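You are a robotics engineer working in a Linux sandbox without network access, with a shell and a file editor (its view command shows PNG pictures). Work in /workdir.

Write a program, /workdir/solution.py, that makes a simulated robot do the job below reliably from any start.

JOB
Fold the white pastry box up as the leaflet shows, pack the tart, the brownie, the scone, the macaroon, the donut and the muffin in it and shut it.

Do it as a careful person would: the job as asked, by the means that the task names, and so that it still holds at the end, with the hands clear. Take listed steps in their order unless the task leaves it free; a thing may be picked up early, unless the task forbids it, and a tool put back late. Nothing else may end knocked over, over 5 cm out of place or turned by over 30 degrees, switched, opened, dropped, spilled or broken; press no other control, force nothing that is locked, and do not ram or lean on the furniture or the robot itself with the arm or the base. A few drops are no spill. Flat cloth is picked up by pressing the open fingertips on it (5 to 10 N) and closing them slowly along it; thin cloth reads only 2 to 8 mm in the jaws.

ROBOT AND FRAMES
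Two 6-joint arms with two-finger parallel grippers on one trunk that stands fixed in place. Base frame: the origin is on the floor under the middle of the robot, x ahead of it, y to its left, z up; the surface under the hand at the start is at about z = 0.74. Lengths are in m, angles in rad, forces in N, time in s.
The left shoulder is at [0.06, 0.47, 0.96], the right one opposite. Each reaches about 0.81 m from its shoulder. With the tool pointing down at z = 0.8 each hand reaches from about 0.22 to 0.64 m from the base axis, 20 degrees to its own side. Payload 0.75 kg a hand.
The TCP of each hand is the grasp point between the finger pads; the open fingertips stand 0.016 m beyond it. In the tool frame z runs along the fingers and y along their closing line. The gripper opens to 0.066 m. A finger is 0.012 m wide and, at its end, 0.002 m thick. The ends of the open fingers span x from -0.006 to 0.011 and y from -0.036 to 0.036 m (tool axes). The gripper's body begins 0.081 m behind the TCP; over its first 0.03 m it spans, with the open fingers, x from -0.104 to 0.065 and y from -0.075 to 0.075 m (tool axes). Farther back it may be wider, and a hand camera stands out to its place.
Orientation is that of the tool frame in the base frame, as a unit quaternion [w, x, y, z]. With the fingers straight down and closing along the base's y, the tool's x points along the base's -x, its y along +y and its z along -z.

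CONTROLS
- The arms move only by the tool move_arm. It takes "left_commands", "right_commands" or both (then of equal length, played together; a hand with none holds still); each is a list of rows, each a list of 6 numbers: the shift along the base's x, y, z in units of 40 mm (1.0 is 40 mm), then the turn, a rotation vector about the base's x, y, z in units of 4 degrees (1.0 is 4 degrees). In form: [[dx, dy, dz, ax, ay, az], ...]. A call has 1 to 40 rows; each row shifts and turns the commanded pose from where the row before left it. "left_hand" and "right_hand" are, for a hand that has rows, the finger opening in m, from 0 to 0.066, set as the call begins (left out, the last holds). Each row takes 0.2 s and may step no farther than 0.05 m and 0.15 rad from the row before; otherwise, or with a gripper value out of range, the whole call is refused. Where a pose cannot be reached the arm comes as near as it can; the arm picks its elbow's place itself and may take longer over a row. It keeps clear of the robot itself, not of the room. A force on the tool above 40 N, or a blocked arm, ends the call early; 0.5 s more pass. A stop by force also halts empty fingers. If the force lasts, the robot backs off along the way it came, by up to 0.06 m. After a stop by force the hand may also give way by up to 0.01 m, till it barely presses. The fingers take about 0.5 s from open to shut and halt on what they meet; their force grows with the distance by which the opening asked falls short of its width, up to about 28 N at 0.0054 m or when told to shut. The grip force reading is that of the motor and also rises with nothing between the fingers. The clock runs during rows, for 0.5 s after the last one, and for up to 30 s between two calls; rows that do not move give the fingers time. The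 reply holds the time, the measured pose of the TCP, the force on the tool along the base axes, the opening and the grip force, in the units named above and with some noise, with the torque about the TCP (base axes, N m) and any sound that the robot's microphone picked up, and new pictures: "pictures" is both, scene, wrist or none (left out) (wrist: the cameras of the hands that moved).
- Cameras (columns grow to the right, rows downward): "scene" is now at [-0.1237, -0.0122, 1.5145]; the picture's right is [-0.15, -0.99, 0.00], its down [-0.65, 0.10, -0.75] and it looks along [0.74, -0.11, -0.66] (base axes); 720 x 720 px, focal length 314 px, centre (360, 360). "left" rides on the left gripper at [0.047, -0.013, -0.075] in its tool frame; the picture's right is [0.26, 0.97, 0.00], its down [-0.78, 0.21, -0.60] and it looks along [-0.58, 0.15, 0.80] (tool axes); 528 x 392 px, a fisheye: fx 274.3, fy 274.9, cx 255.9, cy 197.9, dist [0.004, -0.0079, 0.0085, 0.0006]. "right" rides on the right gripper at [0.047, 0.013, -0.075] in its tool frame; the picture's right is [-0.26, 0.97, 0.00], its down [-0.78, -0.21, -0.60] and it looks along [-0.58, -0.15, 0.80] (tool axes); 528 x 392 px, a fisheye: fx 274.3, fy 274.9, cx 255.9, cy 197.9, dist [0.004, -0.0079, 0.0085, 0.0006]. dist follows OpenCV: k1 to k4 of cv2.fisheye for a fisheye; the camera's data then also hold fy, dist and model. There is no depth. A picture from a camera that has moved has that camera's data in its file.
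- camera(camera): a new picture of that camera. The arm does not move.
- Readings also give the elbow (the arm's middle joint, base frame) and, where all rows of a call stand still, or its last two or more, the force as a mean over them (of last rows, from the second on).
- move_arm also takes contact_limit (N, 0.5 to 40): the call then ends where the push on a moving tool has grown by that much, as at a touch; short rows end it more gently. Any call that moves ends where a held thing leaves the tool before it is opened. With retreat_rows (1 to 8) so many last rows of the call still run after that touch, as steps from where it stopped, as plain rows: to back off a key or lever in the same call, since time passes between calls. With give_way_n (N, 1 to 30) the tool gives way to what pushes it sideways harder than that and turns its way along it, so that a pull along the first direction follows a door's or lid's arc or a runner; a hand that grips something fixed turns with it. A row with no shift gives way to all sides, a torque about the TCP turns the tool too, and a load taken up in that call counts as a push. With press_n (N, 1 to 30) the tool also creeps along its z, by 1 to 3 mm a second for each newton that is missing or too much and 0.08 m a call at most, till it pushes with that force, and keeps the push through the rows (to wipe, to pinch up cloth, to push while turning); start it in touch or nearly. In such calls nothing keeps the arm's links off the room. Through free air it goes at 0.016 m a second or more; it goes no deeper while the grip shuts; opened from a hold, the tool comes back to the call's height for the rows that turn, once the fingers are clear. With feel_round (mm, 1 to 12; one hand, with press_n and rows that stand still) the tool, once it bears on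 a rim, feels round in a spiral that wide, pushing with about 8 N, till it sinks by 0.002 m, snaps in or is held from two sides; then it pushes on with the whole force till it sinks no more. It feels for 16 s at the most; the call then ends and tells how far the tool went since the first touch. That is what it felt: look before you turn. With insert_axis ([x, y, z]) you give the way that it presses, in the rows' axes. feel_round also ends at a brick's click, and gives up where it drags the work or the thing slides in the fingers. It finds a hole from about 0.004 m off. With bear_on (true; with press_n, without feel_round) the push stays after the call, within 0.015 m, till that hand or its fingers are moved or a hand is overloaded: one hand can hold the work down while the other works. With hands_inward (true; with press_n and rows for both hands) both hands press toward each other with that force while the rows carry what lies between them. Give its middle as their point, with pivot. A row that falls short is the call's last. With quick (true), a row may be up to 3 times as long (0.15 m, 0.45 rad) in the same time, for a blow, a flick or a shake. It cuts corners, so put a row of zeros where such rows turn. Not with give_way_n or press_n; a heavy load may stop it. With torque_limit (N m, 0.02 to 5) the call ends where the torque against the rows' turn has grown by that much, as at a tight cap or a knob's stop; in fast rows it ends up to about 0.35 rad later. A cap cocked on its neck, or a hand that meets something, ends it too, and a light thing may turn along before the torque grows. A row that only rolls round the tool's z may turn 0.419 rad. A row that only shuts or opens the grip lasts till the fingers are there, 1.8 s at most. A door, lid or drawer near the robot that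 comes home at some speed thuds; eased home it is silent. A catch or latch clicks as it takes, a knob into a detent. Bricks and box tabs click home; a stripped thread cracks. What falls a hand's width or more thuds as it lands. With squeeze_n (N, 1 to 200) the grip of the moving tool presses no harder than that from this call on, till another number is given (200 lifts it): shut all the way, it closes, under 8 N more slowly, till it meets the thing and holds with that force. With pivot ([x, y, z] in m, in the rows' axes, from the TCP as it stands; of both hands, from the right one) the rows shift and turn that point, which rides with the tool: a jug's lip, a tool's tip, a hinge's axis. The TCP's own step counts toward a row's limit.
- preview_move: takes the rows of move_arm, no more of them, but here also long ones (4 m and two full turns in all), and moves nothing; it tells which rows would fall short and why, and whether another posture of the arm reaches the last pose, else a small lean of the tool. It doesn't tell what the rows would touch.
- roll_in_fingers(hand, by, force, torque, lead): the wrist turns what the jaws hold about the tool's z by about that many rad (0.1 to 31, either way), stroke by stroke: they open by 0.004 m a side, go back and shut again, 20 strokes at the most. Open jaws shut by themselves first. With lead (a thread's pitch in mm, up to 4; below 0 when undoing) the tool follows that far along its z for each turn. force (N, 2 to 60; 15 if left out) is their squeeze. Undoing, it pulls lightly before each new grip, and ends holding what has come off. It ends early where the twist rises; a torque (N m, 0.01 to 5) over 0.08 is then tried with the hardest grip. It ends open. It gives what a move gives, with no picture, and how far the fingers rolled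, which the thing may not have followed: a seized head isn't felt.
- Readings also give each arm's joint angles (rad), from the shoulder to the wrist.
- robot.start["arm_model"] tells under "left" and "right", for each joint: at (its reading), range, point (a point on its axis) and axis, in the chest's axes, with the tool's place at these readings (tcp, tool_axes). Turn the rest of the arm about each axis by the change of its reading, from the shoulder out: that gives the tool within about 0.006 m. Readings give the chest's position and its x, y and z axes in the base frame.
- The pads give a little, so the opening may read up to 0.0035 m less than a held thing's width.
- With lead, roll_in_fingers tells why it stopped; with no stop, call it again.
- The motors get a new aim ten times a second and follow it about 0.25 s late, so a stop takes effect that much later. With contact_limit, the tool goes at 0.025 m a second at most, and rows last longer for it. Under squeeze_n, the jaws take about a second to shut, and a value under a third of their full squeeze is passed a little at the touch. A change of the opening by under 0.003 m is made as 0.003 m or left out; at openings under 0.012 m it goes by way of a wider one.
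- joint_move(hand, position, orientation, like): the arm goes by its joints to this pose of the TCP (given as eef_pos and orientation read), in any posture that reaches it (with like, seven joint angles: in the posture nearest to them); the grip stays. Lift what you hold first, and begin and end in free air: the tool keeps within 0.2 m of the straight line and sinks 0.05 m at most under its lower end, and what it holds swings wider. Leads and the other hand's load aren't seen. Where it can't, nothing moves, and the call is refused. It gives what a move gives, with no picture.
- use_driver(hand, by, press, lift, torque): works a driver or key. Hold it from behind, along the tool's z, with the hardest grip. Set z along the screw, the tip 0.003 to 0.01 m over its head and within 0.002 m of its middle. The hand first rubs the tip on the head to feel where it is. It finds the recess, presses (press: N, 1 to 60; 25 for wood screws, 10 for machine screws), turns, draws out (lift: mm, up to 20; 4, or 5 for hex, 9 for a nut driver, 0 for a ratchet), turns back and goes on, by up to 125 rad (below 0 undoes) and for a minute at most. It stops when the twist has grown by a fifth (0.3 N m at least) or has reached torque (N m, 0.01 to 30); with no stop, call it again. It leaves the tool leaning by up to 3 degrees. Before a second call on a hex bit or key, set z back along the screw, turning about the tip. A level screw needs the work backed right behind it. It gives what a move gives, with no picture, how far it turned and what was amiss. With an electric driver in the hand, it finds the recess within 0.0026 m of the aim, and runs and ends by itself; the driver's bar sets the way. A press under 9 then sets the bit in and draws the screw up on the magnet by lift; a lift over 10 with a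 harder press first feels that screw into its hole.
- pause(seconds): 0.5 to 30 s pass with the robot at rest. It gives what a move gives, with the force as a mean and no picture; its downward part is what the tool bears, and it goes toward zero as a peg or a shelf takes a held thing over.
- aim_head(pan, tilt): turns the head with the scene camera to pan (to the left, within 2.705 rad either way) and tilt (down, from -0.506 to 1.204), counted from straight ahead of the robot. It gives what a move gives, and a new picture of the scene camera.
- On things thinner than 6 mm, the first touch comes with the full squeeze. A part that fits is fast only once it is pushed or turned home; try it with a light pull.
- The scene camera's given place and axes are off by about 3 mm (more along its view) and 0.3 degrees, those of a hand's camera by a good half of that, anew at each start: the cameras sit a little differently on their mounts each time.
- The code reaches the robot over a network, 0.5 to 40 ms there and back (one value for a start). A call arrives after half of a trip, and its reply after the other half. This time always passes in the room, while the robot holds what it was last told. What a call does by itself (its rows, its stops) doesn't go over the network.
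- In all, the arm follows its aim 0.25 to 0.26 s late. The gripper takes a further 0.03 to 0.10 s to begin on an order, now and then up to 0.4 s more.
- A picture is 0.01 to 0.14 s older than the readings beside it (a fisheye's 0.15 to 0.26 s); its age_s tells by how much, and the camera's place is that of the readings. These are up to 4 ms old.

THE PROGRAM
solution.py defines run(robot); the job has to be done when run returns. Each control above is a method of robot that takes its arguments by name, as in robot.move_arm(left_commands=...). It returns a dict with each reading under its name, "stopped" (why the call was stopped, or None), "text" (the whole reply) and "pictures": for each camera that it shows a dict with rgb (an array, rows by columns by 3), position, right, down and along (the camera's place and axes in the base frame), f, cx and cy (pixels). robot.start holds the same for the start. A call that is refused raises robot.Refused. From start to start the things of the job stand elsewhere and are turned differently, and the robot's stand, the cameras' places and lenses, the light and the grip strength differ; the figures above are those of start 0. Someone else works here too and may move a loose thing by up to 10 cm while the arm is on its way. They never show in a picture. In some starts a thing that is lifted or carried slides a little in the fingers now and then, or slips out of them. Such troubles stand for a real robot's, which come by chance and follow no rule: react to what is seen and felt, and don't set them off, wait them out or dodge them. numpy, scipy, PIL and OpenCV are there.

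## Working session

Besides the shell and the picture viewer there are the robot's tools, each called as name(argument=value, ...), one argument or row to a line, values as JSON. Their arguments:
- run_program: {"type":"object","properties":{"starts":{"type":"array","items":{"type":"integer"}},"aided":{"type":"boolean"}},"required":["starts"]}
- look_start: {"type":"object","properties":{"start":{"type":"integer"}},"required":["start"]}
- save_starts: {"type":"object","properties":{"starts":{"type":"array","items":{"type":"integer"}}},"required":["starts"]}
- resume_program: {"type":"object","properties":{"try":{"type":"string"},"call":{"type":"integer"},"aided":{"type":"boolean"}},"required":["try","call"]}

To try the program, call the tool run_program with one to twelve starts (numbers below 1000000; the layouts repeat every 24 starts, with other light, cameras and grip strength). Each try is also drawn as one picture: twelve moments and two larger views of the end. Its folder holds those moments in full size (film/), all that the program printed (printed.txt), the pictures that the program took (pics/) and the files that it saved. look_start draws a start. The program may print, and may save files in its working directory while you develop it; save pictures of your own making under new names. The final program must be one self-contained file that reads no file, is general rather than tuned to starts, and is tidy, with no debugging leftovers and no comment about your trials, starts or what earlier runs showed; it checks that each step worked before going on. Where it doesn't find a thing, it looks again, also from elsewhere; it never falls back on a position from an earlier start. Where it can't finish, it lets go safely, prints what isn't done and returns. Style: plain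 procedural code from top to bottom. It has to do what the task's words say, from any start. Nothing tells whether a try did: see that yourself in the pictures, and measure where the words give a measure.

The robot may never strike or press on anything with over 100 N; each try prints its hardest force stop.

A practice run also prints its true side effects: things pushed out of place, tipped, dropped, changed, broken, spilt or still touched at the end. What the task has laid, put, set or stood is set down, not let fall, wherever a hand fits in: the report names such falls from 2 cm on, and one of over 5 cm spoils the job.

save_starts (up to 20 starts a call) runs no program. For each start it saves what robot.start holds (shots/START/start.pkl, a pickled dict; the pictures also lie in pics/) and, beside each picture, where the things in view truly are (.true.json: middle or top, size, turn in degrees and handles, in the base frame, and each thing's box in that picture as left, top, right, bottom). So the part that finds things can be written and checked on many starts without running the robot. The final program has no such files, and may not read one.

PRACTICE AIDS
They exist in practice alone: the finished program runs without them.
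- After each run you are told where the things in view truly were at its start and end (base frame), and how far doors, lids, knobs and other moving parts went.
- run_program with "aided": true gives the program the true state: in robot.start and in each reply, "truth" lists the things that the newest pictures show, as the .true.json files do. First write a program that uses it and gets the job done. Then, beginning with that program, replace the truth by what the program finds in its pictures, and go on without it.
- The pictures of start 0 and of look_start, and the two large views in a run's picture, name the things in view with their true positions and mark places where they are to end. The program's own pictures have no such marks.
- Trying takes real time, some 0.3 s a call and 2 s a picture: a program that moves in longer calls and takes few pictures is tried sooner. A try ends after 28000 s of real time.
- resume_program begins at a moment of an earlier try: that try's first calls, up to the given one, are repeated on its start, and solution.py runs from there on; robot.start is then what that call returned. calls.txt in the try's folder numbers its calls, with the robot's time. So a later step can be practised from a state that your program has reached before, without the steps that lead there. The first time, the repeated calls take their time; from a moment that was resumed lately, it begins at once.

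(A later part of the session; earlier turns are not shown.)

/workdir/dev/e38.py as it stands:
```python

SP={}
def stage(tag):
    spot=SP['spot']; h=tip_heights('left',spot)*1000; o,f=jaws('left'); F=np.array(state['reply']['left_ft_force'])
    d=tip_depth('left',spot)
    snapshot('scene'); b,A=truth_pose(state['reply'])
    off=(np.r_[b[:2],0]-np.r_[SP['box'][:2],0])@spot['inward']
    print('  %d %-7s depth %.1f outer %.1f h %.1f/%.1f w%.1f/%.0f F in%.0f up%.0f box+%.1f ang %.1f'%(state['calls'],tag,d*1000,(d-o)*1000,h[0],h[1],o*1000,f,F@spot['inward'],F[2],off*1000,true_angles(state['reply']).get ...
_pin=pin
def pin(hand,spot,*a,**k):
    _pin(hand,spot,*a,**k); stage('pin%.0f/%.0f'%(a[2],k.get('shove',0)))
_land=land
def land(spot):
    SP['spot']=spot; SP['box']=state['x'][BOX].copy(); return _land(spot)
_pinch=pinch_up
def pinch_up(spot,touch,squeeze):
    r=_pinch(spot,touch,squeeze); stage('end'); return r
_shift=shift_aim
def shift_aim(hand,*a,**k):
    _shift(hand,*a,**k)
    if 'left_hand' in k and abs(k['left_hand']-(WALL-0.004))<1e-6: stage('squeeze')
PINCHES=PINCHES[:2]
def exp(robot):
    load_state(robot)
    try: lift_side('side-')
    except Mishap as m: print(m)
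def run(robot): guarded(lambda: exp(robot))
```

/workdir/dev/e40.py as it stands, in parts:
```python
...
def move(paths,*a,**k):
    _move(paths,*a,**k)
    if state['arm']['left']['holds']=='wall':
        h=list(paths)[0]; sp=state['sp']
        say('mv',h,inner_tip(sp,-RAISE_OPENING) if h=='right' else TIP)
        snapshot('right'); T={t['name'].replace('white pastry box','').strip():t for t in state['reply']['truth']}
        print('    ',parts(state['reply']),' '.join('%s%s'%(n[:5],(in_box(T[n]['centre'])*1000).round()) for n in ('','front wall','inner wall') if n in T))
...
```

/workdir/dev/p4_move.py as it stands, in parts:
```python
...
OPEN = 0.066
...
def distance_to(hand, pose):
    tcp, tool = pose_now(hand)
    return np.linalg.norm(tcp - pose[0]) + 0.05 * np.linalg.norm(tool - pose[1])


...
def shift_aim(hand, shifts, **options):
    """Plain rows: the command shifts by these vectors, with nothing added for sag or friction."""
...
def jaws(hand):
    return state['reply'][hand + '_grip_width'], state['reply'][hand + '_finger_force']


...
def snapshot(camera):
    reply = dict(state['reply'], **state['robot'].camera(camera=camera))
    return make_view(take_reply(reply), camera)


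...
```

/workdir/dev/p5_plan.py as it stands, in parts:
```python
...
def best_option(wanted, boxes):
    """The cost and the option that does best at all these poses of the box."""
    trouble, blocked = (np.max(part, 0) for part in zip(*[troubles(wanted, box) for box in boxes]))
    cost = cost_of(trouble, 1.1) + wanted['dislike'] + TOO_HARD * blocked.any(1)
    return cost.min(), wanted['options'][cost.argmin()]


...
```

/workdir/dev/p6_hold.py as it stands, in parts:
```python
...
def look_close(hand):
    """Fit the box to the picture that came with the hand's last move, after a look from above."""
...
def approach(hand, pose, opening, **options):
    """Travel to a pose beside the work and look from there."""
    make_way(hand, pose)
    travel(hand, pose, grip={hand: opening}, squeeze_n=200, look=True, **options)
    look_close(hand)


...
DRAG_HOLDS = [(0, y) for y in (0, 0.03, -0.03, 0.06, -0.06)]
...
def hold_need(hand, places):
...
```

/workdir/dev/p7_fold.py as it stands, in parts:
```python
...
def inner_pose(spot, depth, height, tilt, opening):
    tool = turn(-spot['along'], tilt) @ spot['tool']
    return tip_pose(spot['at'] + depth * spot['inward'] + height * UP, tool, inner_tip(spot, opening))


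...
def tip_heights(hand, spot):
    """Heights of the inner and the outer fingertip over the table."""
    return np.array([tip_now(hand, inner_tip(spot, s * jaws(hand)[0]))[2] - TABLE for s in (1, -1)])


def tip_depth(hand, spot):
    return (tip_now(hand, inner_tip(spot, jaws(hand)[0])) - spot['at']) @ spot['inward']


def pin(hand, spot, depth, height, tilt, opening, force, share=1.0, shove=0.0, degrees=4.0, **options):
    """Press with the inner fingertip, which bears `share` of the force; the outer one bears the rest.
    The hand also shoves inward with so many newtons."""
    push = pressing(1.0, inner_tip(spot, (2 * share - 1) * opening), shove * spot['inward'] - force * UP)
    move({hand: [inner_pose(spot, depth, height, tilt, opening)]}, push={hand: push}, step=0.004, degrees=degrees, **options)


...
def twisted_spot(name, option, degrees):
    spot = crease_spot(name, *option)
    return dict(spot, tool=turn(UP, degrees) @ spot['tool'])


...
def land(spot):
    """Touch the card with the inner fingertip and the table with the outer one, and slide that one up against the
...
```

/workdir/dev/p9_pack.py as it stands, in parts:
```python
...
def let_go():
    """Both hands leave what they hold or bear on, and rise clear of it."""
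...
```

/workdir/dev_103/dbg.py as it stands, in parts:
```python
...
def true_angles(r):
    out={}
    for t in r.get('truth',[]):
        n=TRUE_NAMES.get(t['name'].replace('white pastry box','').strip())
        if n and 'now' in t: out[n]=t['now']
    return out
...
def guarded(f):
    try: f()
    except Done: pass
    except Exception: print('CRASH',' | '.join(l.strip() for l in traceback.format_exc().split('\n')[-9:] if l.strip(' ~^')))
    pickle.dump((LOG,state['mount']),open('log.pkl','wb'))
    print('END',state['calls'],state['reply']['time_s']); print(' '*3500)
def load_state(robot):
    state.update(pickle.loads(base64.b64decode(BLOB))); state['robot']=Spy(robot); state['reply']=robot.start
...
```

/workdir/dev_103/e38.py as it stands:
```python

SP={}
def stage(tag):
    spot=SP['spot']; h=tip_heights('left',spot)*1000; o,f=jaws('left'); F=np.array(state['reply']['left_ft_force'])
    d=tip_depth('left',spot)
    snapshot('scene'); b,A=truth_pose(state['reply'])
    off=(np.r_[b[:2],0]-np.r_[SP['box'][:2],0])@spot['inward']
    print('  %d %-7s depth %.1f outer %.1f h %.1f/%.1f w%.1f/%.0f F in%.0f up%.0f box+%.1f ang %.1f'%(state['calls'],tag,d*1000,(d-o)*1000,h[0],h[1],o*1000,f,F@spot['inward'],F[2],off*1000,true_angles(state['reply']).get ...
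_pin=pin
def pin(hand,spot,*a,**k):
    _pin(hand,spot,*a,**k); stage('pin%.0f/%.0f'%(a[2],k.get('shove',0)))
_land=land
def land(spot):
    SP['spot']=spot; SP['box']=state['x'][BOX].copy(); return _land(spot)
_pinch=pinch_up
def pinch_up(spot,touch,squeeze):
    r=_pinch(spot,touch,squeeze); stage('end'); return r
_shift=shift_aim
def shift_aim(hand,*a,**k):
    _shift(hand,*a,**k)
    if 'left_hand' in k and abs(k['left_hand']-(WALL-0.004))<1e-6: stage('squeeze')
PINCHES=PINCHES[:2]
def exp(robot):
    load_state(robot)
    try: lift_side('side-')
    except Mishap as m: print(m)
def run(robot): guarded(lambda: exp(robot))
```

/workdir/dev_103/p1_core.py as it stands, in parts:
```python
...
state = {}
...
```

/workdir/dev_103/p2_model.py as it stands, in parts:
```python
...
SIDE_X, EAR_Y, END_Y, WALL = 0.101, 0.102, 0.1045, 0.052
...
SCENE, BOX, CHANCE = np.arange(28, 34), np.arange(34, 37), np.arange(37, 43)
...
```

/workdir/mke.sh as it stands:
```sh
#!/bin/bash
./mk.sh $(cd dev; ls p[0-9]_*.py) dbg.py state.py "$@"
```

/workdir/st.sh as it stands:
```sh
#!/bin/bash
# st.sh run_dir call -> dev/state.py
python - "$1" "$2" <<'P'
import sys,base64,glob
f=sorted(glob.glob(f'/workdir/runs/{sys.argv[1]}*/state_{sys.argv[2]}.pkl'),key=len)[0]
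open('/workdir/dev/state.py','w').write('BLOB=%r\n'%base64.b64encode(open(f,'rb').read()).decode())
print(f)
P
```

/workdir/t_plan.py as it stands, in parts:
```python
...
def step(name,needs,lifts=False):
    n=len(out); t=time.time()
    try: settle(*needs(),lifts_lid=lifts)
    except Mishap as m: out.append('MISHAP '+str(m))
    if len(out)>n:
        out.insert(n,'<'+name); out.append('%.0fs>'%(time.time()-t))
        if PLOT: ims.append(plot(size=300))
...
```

resume_program(
  try="104_start33",
  call=410,
  aided=true,
)

```text
start 33: the program ran to its end; ended at 768 s after 33 calls; force stops 0; side effects: none; picture: runs/106_start33/film.png
truly, at the start (base frame, m): white pastry box middle [0.385, 0.083, 0.741], turned -27.0 degrees; tart middle [0.336, -0.369, 0.751], turned -56.0 degrees; white pastry box inside top [0.385, 0.084, 0.742], turned -27.0 degrees; brownie middle [0.33, -0.232, 0.751], turned -5.0 degrees; scone middle [0.515, -0.143, 0.753], turned 100.0 degrees; macaroon middle [0.526, -0.283, 0.754], turned 84.0 degrees; donut middle [0.253, -0.143, 0.75], turned 46.0 degrees; muffin middle [0.406, -0.201, 0.755], turned -48.0 degrees; white pastry box left front ear middle [0.213, 0.022, 0.741], turned to -0.0 degrees (shut 90.0, open 0.0); white pastry box left side middle [0.271, 0.139, 0.741], turned to 0.0 degrees (shut 90.0, open 0.0); white pastry box front wall middle [0.326, -0.034, 0.741], turned to -0.0 degrees (shut 90.0, open 0.0); white pastry box wall top middle [0.314, -0.06, 0.741], turned to -0.0 degrees (shut 90.0, open 0.0); white pastry box inner wall middle [0.301, -0.085, 0.741], turned to -0.0 degrees (shut 90.0, open 0.0); white pastry box right front ear middle [0.439, -0.092, 0.741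], turned to -0.0 degrees (shut 90.0, open 0.0); white pastry box left back ear middle [0.329, 0.256, 0.741], turned to 0.0 degrees (shut 90.0, open 0.0); white pastry box right side middle [0.498, 0.026, 0.741], turned to 0.0 degrees (shut 90.0, open 0.0)
truly, at the end (base frame, m): white pastry box middle [0.308, 0.106, 0.741], turned -3.0 degrees; tart middle [0.336, -0.369, 0.751], turned -56.0 degrees; white pastry box inside top [0.308, 0.107, 0.742], turned -3.0 degrees; brownie middle [0.33, -0.232, 0.751], turned -5.0 degrees; scone middle [0.515, -0.143, 0.753], turned 100.0 degrees; macaroon middle [0.526, -0.283, 0.754], turned 84.0 degrees; donut middle [0.253, -0.143, 0.75], turned 46.0 degrees; muffin middle [0.406, -0.201, 0.755], turned -48.0 degrees; white pastry box right side middle [0.409, 0.101, 0.767], turned to 90.1 degrees (shut 90.0, open 0.0); white pastry box inner wall middle [0.3, -0.066, 0.787], turned to 1.2 degrees (shut 90.0, open 0.0); white pastry box right back ear middle [0.386, 0.201, 0.767], turned to 98.0 degrees (shut 90.0, open 0.0); white pastry box wall top middle [0.301, -0.044, 0.771], turned to 1.2 degrees (shut 90.0, open 0.0); white pastry box right front ear middle [0.375, -0.001, 0.767], turned to 86.8 degrees (shut 90.0, open 0.0); white pastry box front wall middle [0.302, -0.02, 0.755], turned to 33.3 degrees (shut 90.0, open 0.0); white pastry box left front ear middle [0.228, 0.002, 0.77], turned to 78.4 degrees (shut 90.0, open 0.0); white pastry box back wall middle [0.315, 0.237, 0.741], turned to -0.1 degrees (shut 90.0, open 0.0)
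truly, parts that move: white pastry box left front ear turns from 90 (shut) to 0 (open) degrees: -0 at the start, -0 to 86.5 on the way, 78.4 at the end; white pastry box left side turns from 90 (shut) to 0 (open) degrees: 0 at the start, 0 to 87.5 on the way, 83.5 at the end; white pastry box front wall turns from 90 (shut) to 0 (open) degrees: -0 at the start, -11.7 to 70.6 on the way, 33.3 at the end; white pastry box wall top turns from 90 (shut) to 0 (open) degrees: -0 at the start, -4.2 to 5.3 on the way, 1.2 at the end; white pastry box inner wall turns from 90 (shut) to 0 (open) degrees: -0 at the start, -3.5 to 4.4 on the way, 1.2 at the end; white pastry box right front ear turns from 90 (shut) to 0 (open) degrees: -0 at the start, -0 to 88.5 on the way, 86.8 at the end; white pastry box left back ear turns from 90 (shut) to 0 (open) degrees: 0 at the start, 0 to 97.7 on the way, 97.5 at the end; white pastry box right side turns from 90 (shut) to 0 (open) degrees: 0 at the start, 0 to 90.8 on the way, 90.1 at the end
```

```bash
cd /workdir; cut -c1-150 runs/106_start33/printed.txt | grep -v "^ *$" | grep -v look_ | head -40
```

```text
(1, 0.0, 0, 25)
    412 find_pastries tar(331,-368)e(-5,1)0.92 bro(316,-227)e(-14,5)0.89 muf(397,-200)e(-9,1)0.87 mac(514,-278)e(-12,5)0.85 don(247,-140)e(-6,3)0.81 s
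    416 check_jaws left 0.7/31
    420 carry_box left ('side+', 0.0, 1, 0) [13.7 -1.3  5.8] box(308,100,-2.3) err(-6.1,-0.6,-0.3)
    420 move_box [305. 100.  -2.]
    420 settle [ 0. -1. 10.]
    424 check_jaws left 0.7/31
425 mv r tip [  -0.2 -226.7   58.6] err [-0.2 -1.2 -1.4] [0.1 0.2 0.4] F [2. 2. 3.] w45.0/0 s+=90 be+=98 fe+=78 fe-=78
     s+=90 be+=98 fe+=78 fe-=78 [7. 2. 1.] front[  10. -128.    1.] inner[  11. -185.    2.]
428 mv r tip [  -1.  -225.6   17.2] err [-1.  -0.1  0.2] [0.1 0.  0. ] F [-4. -5.  4.] w45.0/0 
     s+=90 be+=98 fe+=78 fe-=78 [9. 0. 1.] front[  10. -130.    1.] inner[  10. -187.    2.]
430 mv l tip [98.7  7.7 48.7] err [-2.3 -0.4 -0.4] [ 0.2 -0.  -0.6] F [ 7. -6. -6.] w0.7/31 
     s+=91 I=-4 T=-4 F=-12 be+=98 fe+=78 fe-=78 B=8 be-=98 [ 6.  8. 23.] front[   5. -120.   42.] inner[   4. -176.   37.]
432 mv r tip [  -0.1 -187.7   15.6] err [-0.1 -2.2 -1.4] [-0.5 -0.1 -0.2] F [ -7. -10.   4.] w45.4/2 
     s+=90 T=-2 F=-10 be+=98 fe+=78 fe-=78 B=6 be-=98 s-=88 [ 9. 14. 21.] front[   5. -115.   35.] inner[   4. -171.   32.]
434 mv r tip [   0.6 -101.9  110. ] err [0.6 0.6 1. ] [-0.2 -0.5 -0.1] F [ -5. -10.   1.] w45.0/1 
     s+=89 I=4 T=5 F=71 be+=98 fe+=88 fe-=86 B=6 s-=84 be-=98 [ 8. 11. 22.] front[  5. -97.  64.] inner[   4. -102.  120.]
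436 mv r tip [   0.2 -208.4  153.3] err [0.2 1.1 0.3] [ 0.   0.1 -0.2] F [ 7.  8. -0.] w45.0/0 
     s+=90 be+=98 fe+=86 F=34 B=5 fe-=79 be-=98 [ 8. 10. 23.] front[   6. -112.   57.] inner[   5. -153.   96.]
438 mv l tip [100.7  -0.9  30.1] err [-0.3 -0.9  2.1] [-0.5  0.1  0.3] F [-8.  6.  4.] w0.7/31 
     s+=90 be+=98 fe+=87 B=-3 F=33 fe-=78 be-=98 [8. 4. 5.] front[   9. -123.   15.] inner[   9. -170.   45.]
    443 judge 0 [383, 360, 100] box(299,105,-3.0) err(-9.5,-1.1,-0.1) s+=90 be+=98 fe+=87 F=33 fe-=78
END 443 767.7
```

```bash
cd /workdir; sed -i "s/'side-'/'side+'/g; s/PINCHES\[:2\]/PINCHES[:3]/" dev/e38.py; ./st.sh 104_start30 103; ./mke.sh e38.py
```

```text
/workdir/runs/104_start30/state_103.pkl
```

resume_program(
  try="104_start30",
  call=103,
  aided=true,
)

```text
start 30: the program ran to its end; ended at 245 s after 74 calls; force stops 0; side effects: none; picture: runs/107_start30/film.png
truly, at the start (base frame, m): white pastry box middle [0.446, 0.142, 0.741], turned 20.0 degrees; tart middle [0.335, -0.115, 0.751], turned -12.0 degrees; white pastry box inside top [0.445, 0.143, 0.742], turned 20.0 degrees; brownie middle [0.39, -0.241, 0.751], turned 140.0 degrees; scone middle [0.474, -0.177, 0.753], turned 116.0 degrees; macaroon middle [0.359, -0.37, 0.754], turned -99.0 degrees; donut middle [0.586, -0.162, 0.75], turned 130.0 degrees; muffin middle [0.57, -0.259, 0.755], turned -85.0 degrees; white pastry box left front ear middle [0.373, -0.025, 0.741], turned to -0.0 degrees (shut 90.0, open 0.0); white pastry box left side middle [0.327, 0.098, 0.741], turned to 0.0 degrees (shut 90.0, open 0.0); white pastry box front wall middle [0.491, 0.02, 0.741], turned to -0.0 degrees (shut 90.0, open 0.0); white pastry box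 wall top middle [0.501, -0.007, 0.741], turned to -0.0 degrees (shut 90.0, open 0.0); white pastry box inner wall middle [0.511, -0.033, 0.741], turned to -0.0 degrees (shut 90.0, open 0.0); white pastry box left back ear middle [0.282, 0.22, 0.741], turned to 0.0 degrees (shut 90.0, open 0.0); white pastry box back wall middle [0.4, 0.265, 0.741], turned to -0.0 degrees (shut 90.0, open 0.0); white pastry box right front ear middle [0.61, 0.063, 0.741], turned to -0.0 degrees (shut 90.0, open 0.0)
truly, at the end (base frame, m): white pastry box middle [0.357, 0.271, 0.741], turned -8.0 degrees; tart middle [0.335, -0.115, 0.751], turned -12.0 degrees; white pastry box inside top [0.358, 0.272, 0.742], turned -8.0 degrees; brownie middle [0.39, -0.241, 0.751], turned 140.0 degrees; scone middle [0.474, -0.177, 0.753], turned 116.0 degrees; macaroon middle [0.359, -0.37, 0.754], turned -99.0 degrees; donut middle [0.586, -0.162, 0.75], turned 130.0 degrees; muffin middle [0.57, -0.259, 0.755], turned -85.0 degrees; white pastry box right front ear middle [0.464, 0.122, 0.742], turned to 0.2 degrees (shut 90.0, open 0.0); white pastry box right side middle [0.483, 0.253, 0.742], turned to 1.1 degrees (shut 90.0, open 0.0); white pastry box front wall middle [0.339, 0.141, 0.741], turned to 0.0 degrees (shut 90.0, open 0.0); white pastry box wall top middle [0.335, 0.113, 0.741], turned to -0.0 degrees (shut 90.0, open 0.0); white pastry box inner wall middle [0.331, 0.086, 0.741], turned to 0.0 degrees (shut 90.0, open 0.0); white pastry box right back ear middle [0.501, 0.381, 0.742], turned to 0.2 degrees (shut 90.0, open 0.0); white pastry box left side middle [0.257, 0.285, 0.767], turned to 89.8 degrees (shut 90.0, open 0.0); white pastry box back wall middle [0.376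, 0.4, 0.741], turned to -0.0 degrees (shut 90.0, open 0.0)
truly, parts that move: white pastry box left front ear turns from 90 (shut) to 0 (open) degrees: -0 at the start, -77.9 to -0 on the way, -37.8 at the end; white pastry box left side turns from 90 (shut) to 0 (open) degrees: 0 at the start, 0 to 166.3 on the way, 89.8 at the end; white pastry box front wall turns from 90 (shut) to 0 (open) degrees: -0 at the start, -3.1 to 0.1 on the way, 0 at the end; white pastry box wall top turns from 90 (shut) to 0 (open) degrees: -0 at the start, -0.2 to 1.6 on the way, -0 at the end; white pastry box inner wall turns from 90 (shut) to 0 (open) degrees: -0 at the start, -0 to 2.1 on the way, 0 at the end; white pastry box left back ear turns from 90 (shut) to 0 (open) degrees: 0 at the start, -79.6 to 0 on the way, -38.8 at the end; white pastry box back wall turns from 90 (shut) to 0 (open) degrees: -0 at the start, -1.4 to 0.3 on the way, -0 at the end; white pastry box right front ear turns from 90 (shut) to 0 (open) degrees: -0 at the start, -0 to 0.2 on the way, 0.2 at the end
```

```bash
cd /workdir; cut -c1-130 runs/107_start30/printed.txt | grep -v "^ *$" | grep -v look_ | head -44
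```

```text
    103 settle [-0.1  1.   0. ]
  108 pin2/0  depth 11.6 outer -54.4 h 0.2/2.4 w66.0/0 F in-6 up18 box+-3.8 ang 0.0
  111 pin-4/0 depth 8.8 outer -56.1 h 3.4/-2.0 w64.9/0 F in-1 up10 box+-3.9 ang 0.0
  113 pin-4/2 depth 16.7 outer -49.3 h 3.5/-1.5 w66.0/0 F in-9 up3 box+-0.4 ang -0.0
  115 pin-2/2 depth 17.1 outer -48.8 h 0.3/-1.7 w65.9/0 F in-17 up14 box+-0.0 ang 0.0
  117 squeeze depth 17.9 outer -46.1 h 0.2/-1.8 w64.0/7 F in-16 up15 box+2.6 ang 0.0
  119 pin-3/2 depth 17.6 outer -45.7 h 0.1/-2.0 w63.3/5 F in-8 up21 box+3.0 ang -0.0
  121 pin0/2  depth 19.7 outer -42.6 h 0.5/1.1 w62.3/7 F in-15 up15 box+5.7 ang 2.8
  123 pin27/2 depth 20.6 outer -26.8 h 1.4/22.2 w47.4/0 F in-6 up16 box+6.9 ang 0.0
  125 pin27/0 depth 20.7 outer -28.9 h 1.3/23.8 w49.6/0 F in-0 up19 box+6.8 ang 0.0
    127 pinch_up sq7.0 touch 0.2/-2.0 felt 0 true 0.0 -9.0
  128 end     depth 8.3 outer -57.7 h 17.8/18.2 w66.0/0 F in13 up3 box+6.9 ang 0.0
    129 settle [-0.1  1.   0. ]
  132 pin2/0  depth 11.2 outer -54.8 h 0.3/2.1 w66.0/0 F in2 up20 box+-2.7 ang 0.0
  135 pin-4/0 depth 8.0 outer -57.5 h 3.8/-1.7 w65.5/0 F in1 up14 box+-2.8 ang 0.0
  137 pin-4/2 depth 18.0 outer -48.0 h 4.0/-1.4 w66.0/0 F in-15 up3 box+0.7 ang -0.0
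  139 pin-2/2 depth 18.5 outer -47.5 h 0.5/-1.6 w66.0/0 F in-16 up14 box+1.2 ang -0.0
  141 squeeze depth 19.8 outer -44.5 h 0.5/-1.6 w64.3/4 F in-16 up14 box+3.8 ang 0.0
  143 pin-2/2 depth 19.2 outer -43.5 h 0.5/-1.6 w62.7/5 F in-6 up19 box+4.9 ang -0.0
  145 pin0/2  depth 21.1 outer -40.9 h 0.7/1.4 w62.0/8 F in-16 up14 box+7.3 ang 3.0
  147 pin27/2 depth 21.9 outer -24.7 h 1.3/21.6 w46.6/0 F in-5 up16 box+8.5 ang 0.0
  149 pin27/0 depth 22.1 outer -26.7 h 1.7/23.7 w48.8/0 F in-3 up15 box+8.6 ang 0.0
    151 pinch_up sq7.0 touch 0.3/-1.7 felt 0 true 0.0 89.8
  152 end     depth 8.8 outer -56.8 h 17.7/17.5 w65.6/0 F in11 up2 box+8.7 ang 0.0
    153 settle [-0.1  1.   0. ]
  156 pin2/0  depth 9.2 outer -56.6 h 0.3/2.3 w65.8/1 F in0 up17 box+-2.8 ang 0.0
  159 pin-4/0 depth 8.5 outer -56.7 h 3.7/-1.7 w65.2/0 F in5 up13 box+-2.8 ang 0.0
  161 pin-4/2 depth 16.9 outer -49.1 h 3.9/-1.4 w66.0/1 F in-16 up2 box+-0.2 ang -0.0
  163 pin-2/2 depth 17.1 outer -48.9 h 0.4/-1.7 w66.0/1 F in-16 up14 box+-0.2 ang 0.0
  165 squeeze depth 18.3 outer -46.0 h 0.5/-1.4 w64.3/10 F in-7 up15 box+2.3 ang 0.1
  167 pin-2/2 depth 13.8 outer -42.8 h 0.3/-1.9 w56.6/3 F in2 up21 box+5.2 ang -0.0
  169 pin0/2  depth 14.5 outer -36.7 h 0.8/1.5 w51.2/9 F in-16 up14 box+11.0 ang 2.5
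  171 pin27/2 depth 19.3 outer -27.1 h 1.6/22.1 w46.4/0 F in-12 up15 box+15.4 ang 1.1
  173 pin27/0 depth 19.6 outer -29.1 h 1.6/23.7 w48.7/0 F in3 up18 box+15.7 ang 1.1
    175 pinch_up sq9.0 touch 0.3/-1.7 felt 0 true 1.1 89.8
  176 end     depth 7.1 outer -58.9 h 16.1/16.1 w66.0/0 F in12 up1 box+16.3 ang 1.1
the side wall stays on the table
END 177 245.3
```

```bash
cd /workdir; cat > dev/e39.py <<'E'

def trial(name,s1,shove,share,twist=0,lean=0):
    option=(*state['opt'][:2],lean)
    pose = inner_pose(twisted_spot(name, option, twist), 0.008, 0.018, 0, OPEN)
    if distance_to('left', pose) > 0.035: approach('left', pose, OPEN)
    spot=twisted_spot(name, option, twist); b0=state['x'][BOX].copy(); touch=land(spot)
    Fin=lambda:'%.0f'%(np.array(state['reply']['left_ft_force'])@spot['inward'])
    tilt, depth = -np.degrees((touch[0] - touch[1]) / OPEN) - 0.2, tip_depth('left', spot)
    for _ in range(3):
        pin('left', spot, depth, touch[0], tilt, OPEN, 24, share=0.55, shove=shove, degrees=1, wait=1)
        error = np.diff(tip_heights('left', spot) - touch)[0]
        if -0.0006 < error < 0.0002:
            break
        tilt -= np.degrees(error / OPEN)
    shift_aim('left', np.outer([1, 1, 0, 0, 0], 0.001 * (shove>0) * spot['inward']), squeeze_n=s1, left_hand=WALL - 0.004)
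    depth = tip_depth('left', spot)+0.001*(shove>0); w=[(*jaws('left'),Fin())]
    pin('left', spot, depth, touch[0], tilt - 0.4, jaws('left')[0], 26, share=share, shove=shove, wait=1); w.append((*jaws('left'),Fin()))
    for t in (0.5, 7.5):
        pin('left', spot, depth, touch[0], t, jaws('left')[0], 25, shove=shove, degrees=5); w.append((*jaws('left'),Fin()))
    snapshot('scene'); ang=true_angles(state['reply']).get(name,-9); rise=tip_heights('left',spot)[1]-touch[1]
    pin('left', spot, depth, touch[0], 1, jaws('left')[0], 15, degrees=5, grip={'left':OPEN}, squeeze_n=200)
    move({'left': [inner_pose(spot, 0.008, 0.018, 0, OPEN)]}, look=True)
    look_close('left')
    print(state['calls'],'S',s1,shove,share,twist,lean,'| dh %.1f'%((touch[0]-touch[1])*1000),' '.join('%.1f/%.0f/%s'%(a*1000,b,c) for a,b,c in w),'ANG %.1f slip %.1f rest %.1f'%(ang,rise*1000-52*np.sin(np.radians(ang)),true_angles(state['reply']).get(name,-9)),'drag %.0f'%((state['x'][BOX]-b0)[:2]@spot['inward'][:2]*1000))
VAR=[(7,2.5,0.25),(7,-3,0.25),(4,0,0.25),(11,-3,0.25),(7,0,0.25,0,-5),(7,0,0.25,0,5)]*3
def exp(robot):
    load_state(robot); home=state['x'][BOX].copy(); state['opt']=(-0.06,1,0)
    for v in VAR:
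        if np.linalg.norm(state['x'][BOX][:2]-home[:2])>0.03:
            home[2]=state['x'][BOX][2]; let_go(); step,hand,option,leg=drag_box,'left',*best_option(hold_need('left',DRAG_HOLDS),[state['x'][BOX]])[1:],home-state['x'][BOX]
            step(hand,option,leg)
        try: trial('side+',*v)
        except Mishap as m: print(m); let_go()
def run(robot): guarded(lambda: exp(robot))
E
./mke.sh e39.py
```

```text
(no output)
```

resume_program(
  try="104_start30",
  call=103,
  aided=true,
)

```text
start 30: the program ran to its end; ended at 644 s after 334 calls; force stops 0; side effects: none; picture: runs/108_start30/film.png
truly, at the start (base frame, m): white pastry box middle [0.446, 0.142, 0.741], turned 20.0 degrees; tart middle [0.335, -0.115, 0.751], turned -12.0 degrees; white pastry box inside top [0.445, 0.143, 0.742], turned 20.0 degrees; brownie middle [0.39, -0.241, 0.751], turned 140.0 degrees; scone middle [0.474, -0.177, 0.753], turned 116.0 degrees; macaroon middle [0.359, -0.37, 0.754], turned -99.0 degrees; donut middle [0.586, -0.162, 0.75], turned 130.0 degrees; muffin middle [0.57, -0.259, 0.755], turned -85.0 degrees; white pastry box left front ear middle [0.373, -0.025, 0.741], turned to -0.0 degrees (shut 90.0, open 0.0); white pastry box left side middle [0.327, 0.098, 0.741], turned to 0.0 degrees (shut 90.0, open 0.0); white pastry box front wall middle [0.491, 0.02, 0.741], turned to -0.0 degrees (shut 90.0, open 0.0); white pastry box wall top middle [0.501, -0.007, 0.741], turned to -0.0 degrees (shut 90.0, open 0.0); white pastry box inner wall middle [0.511, -0.033, 0.741], turned to -0.0 degrees (shut 90.0, open 0.0); white pastry box left back ear middle [0.282, 0.22, 0.741], turned to 0.0 degrees (shut 90.0,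 open 0.0); white pastry box back wall middle [0.4, 0.265, 0.741], turned to -0.0 degrees (shut 90.0, open 0.0); white pastry box right front ear middle [0.61, 0.063, 0.741], turned to -0.0 degrees (shut 90.0, open 0.0)
truly, at the end (base frame, m): white pastry box middle [0.388, 0.267, 0.741], turned -14.0 degrees; tart middle [0.335, -0.115, 0.751], turned -12.0 degrees; white pastry box inside top [0.389, 0.268, 0.742], turned -14.0 degrees; brownie middle [0.39, -0.241, 0.751], turned 140.0 degrees; scone middle [0.474, -0.177, 0.753], turned 116.0 degrees; macaroon middle [0.359, -0.37, 0.754], turned -99.0 degrees; donut middle [0.586, -0.162, 0.75], turned 130.0 degrees; muffin middle [0.57, -0.259, 0.755], turned -85.0 degrees; white pastry box right front ear middle [0.478, 0.108, 0.741], turned to 0.0 degrees (shut 90.0, open 0.0); white pastry box right side middle [0.511, 0.235, 0.741], turned to 0.0 degrees (shut 90.0, open 0.0); white pastry box front wall middle [0.356, 0.14, 0.741], turned to 0.0 degrees (shut 90.0, open 0.0); white pastry box wall top middle [0.348, 0.113, 0.741], turned to -0.0 degrees (shut 90.0, open 0.0); white pastry box inner wall middle [0.341, 0.086, 0.741], turned to 0.0 degrees (shut 90.0, open 0.0); white pastry box right back ear middle [0.543, 0.361, 0.741], turned to 0.2 degrees (shut 90.0, open 0.0); white pastry box back wall middle [0.421, 0.394, 0.741], turned to 0.0 degrees (shut 90.0, open 0.0); white pastry box left side middle [0.29, 0.292, 0.767], turned to 89.7 degrees (shut 90.0, open 0.0)
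truly, parts that move: white pastry box left front ear turns from 90 (shut) to 0 (open) degrees: -0 at the start, -37.9 to -0 on the way, -37.4 at the end; white pastry box left side turns from 90 (shut) to 0 (open) degrees: 0 at the start, 0 to 89.8 on the way, 89.7 at the end; white pastry box front wall turns from 90 (shut) to 0 (open) degrees: -0 at the start, -0 to 0.1 on the way, 0 at the end; white pastry box wall top turns from 90 (shut) to 0 (open) degrees: -0 at the start, -0 to -0 on the way, -0 at the end; white pastry box inner wall turns from 90 (shut) to 0 (open) degrees: -0 at the start, -0 to -0 on the way, 0 at the end; white pastry box left back ear turns from 90 (shut) to 0 (open) degrees: 0 at the start, -38.8 to 0 on the way, -38.6 at the end; white pastry box back wall turns from 90 (shut) to 0 (open) degrees: -0 at the start, -0.3 to 0.3 on the way, 0 at the end; white pastry box right front ear turns from 90 (shut) to 0 (open) degrees: -0 at the start, -0 to 0.2 on the way, 0 at the end
```

```bash
cd /workdir; grep " S \|CRASH\|!!" runs/108_start30/printed.txt | cut -c1-150
```

```text
119 S 7 2.5 0.25 0 0 | dh 2.2 61.8/9/-9 57.0/5/-4 55.3/5/-15 47.0/0/-7 ANG 0.2 slip 8.0 rest 0.2 drag 20
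133 S 7 -3 0.25 0 0 | dh 1.9 65.3/9/-7 60.6/8/-8 60.0/6/-15 59.6/5/-13 ANG 11.7 slip 0.4 rest 0.1 drag 10
160 S 4 0 0.25 0 0 | dh 2.0 64.0/2/-2 64.1/2/4 63.4/2/-16 63.1/2/-14 ANG 11.4 slip 0.2 rest 0.1 drag 7
174 S 11 -3 0.25 0 0 | dh 1.9 65.3/10/-9 61.6/10/-2 61.4/10/-15 60.4/9/-15 ANG 11.9 slip 0.2 rest 0.1 drag 8
188 S 7 0 0.25 0 -5 | dh 1.8 60.5/6/-11 60.0/5/2 59.5/7/-8 58.8/5/-12 ANG 10.5 slip 0.4 rest 0.0 drag 13
202 S 7 0 0.25 0 5 | dh 1.8 65.6/9/-11 64.3/5/-4 63.9/7/-13 63.6/6/-13 ANG 11.8 slip 0.1 rest 0.0 drag 7
229 S 7 2.5 0.25 0 0 | dh 2.1 64.8/6/-17 64.3/4/1 63.6/8/-15 63.1/7/-15 ANG 11.5 slip 0.1 rest 0.0 drag 11
243 S 7 -3 0.25 0 0 | dh 2.1 65.2/8/-9 58.6/9/-5 57.9/8/-15 48.0/0/-8 ANG 0.4 slip 8.7 rest 0.4 drag 14
257 S 4 0 0.25 0 0 | dh 2.4 63.0/3/-7 59.7/4/2 57.2/13/-15 46.7/0/-8 ANG 0.3 slip 8.1 rest 0.3 drag 14
284 S 11 -3 0.25 0 0 | dh 2.2 64.3/9/-4 60.6/10/5 60.2/9/-15 48.8/1/1 ANG 0.0 slip 8.6 rest 0.1 drag 14
298 S 7 0 0.25 0 -5 | dh 2.0 59.0/4/-10 49.5/3/-2 47.9/0/-16 47.5/0/-14 ANG 0.0 slip 8.4 rest 0.0 drag 24
325 S 7 0 0.25 0 5 | dh 1.8 65.5/7/-11 63.1/4/-2 60.7/5/-16 48.1/0/-2 ANG 0.0 slip 8.0 rest 0.1 drag 15
339 S 7 2.5 0.25 0 0 | dh 2.1 63.7/6/-17 62.1/6/-4 60.5/8/-15 48.1/0/-6 ANG 0.0 slip 8.3 rest 0.1 drag 17
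353 S 7 -3 0.25 0 0 | dh 2.4 62.4/7/-8 53.4/6/-2 51.8/7/-15 48.8/0/-12 ANG 0.3 slip 8.8 rest 0.3 drag 17
381 S 4 0 0.25 0 0 | dh 2.2 60.5/6/-0 56.3/3/-2 47.9/0/-11 46.7/0/-16 ANG 0.2 slip 8.4 rest 0.2 drag 18
396 S 11 -3 0.25 0 0 | dh 2.0 62.4/9/-2 58.8/10/4 58.7/8/-14 57.8/9/-14 ANG 11.4 slip 0.4 rest 0.0 drag 9
410 S 7 0 0.25 0 -5 | dh 1.7 65.1/7/-13 62.4/5/1 62.0/7/-15 61.3/5/-15 ANG 11.0 slip 0.3 rest 0.0 drag 7
437 S 7 0 0.25 0 5 | dh 1.6 64.6/5/0 64.6/6/1 64.5/6/-13 64.0/12/-11 ANG 12.1 slip 0.2 rest 0.0 drag 6
```

```bash
cd /workdir && ls && wc -l dev/p[0-9]_*.py && cat mke.sh mk.sh
```

```text
an_cal.py
an_f.py
an_id.py
an_k.py
an_k2.py
an_k3.py
blank_mosaic.npy
cam.py
dev
dev_076
dev_080
dev_098
dev_103
dev_old
ed.py
edit1.py
edit2.py
edit3.py
edit4.py
edit5.py
fing.py
fit0.py
g1.py
l2.sh
last.sh
ld.py
lg.sh
mk.sh
mke.sh
montage.py
o1.txt
o2.txt
pics
runs
shots
show.sh
sm.py
solution.py
st.sh
start0
sv.sh
t_b.py
t_edge.py
t_f.py
t_far.py
t_fit.py
t_lay.py
t_past.py
t_plan.py
t_plot.py
t_rec.py
t_rec2.py
t_room.py
t_vis.py
t_wp.py
top.py
true_pose.pkl
truthfit.py
wv.sh
   193 dev/p1_core.py
   373 dev/p2_model.py
   171 dev/p3_room.py
   245 dev/p4_move.py
   261 dev/p5_plan.py
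   354 dev/p6_hold.py
   373 dev/p7_fold.py
   230 dev/p8_lid.py
   437 dev/p9_pack.py
  2637 total
#!/bin/bash
./mk.sh $(cd dev; ls p[0-9]_*.py) dbg.py state.py "$@"
#!/bin/bash
cd /workdir/dev; cat "$@" > /workdir/solution.py
```

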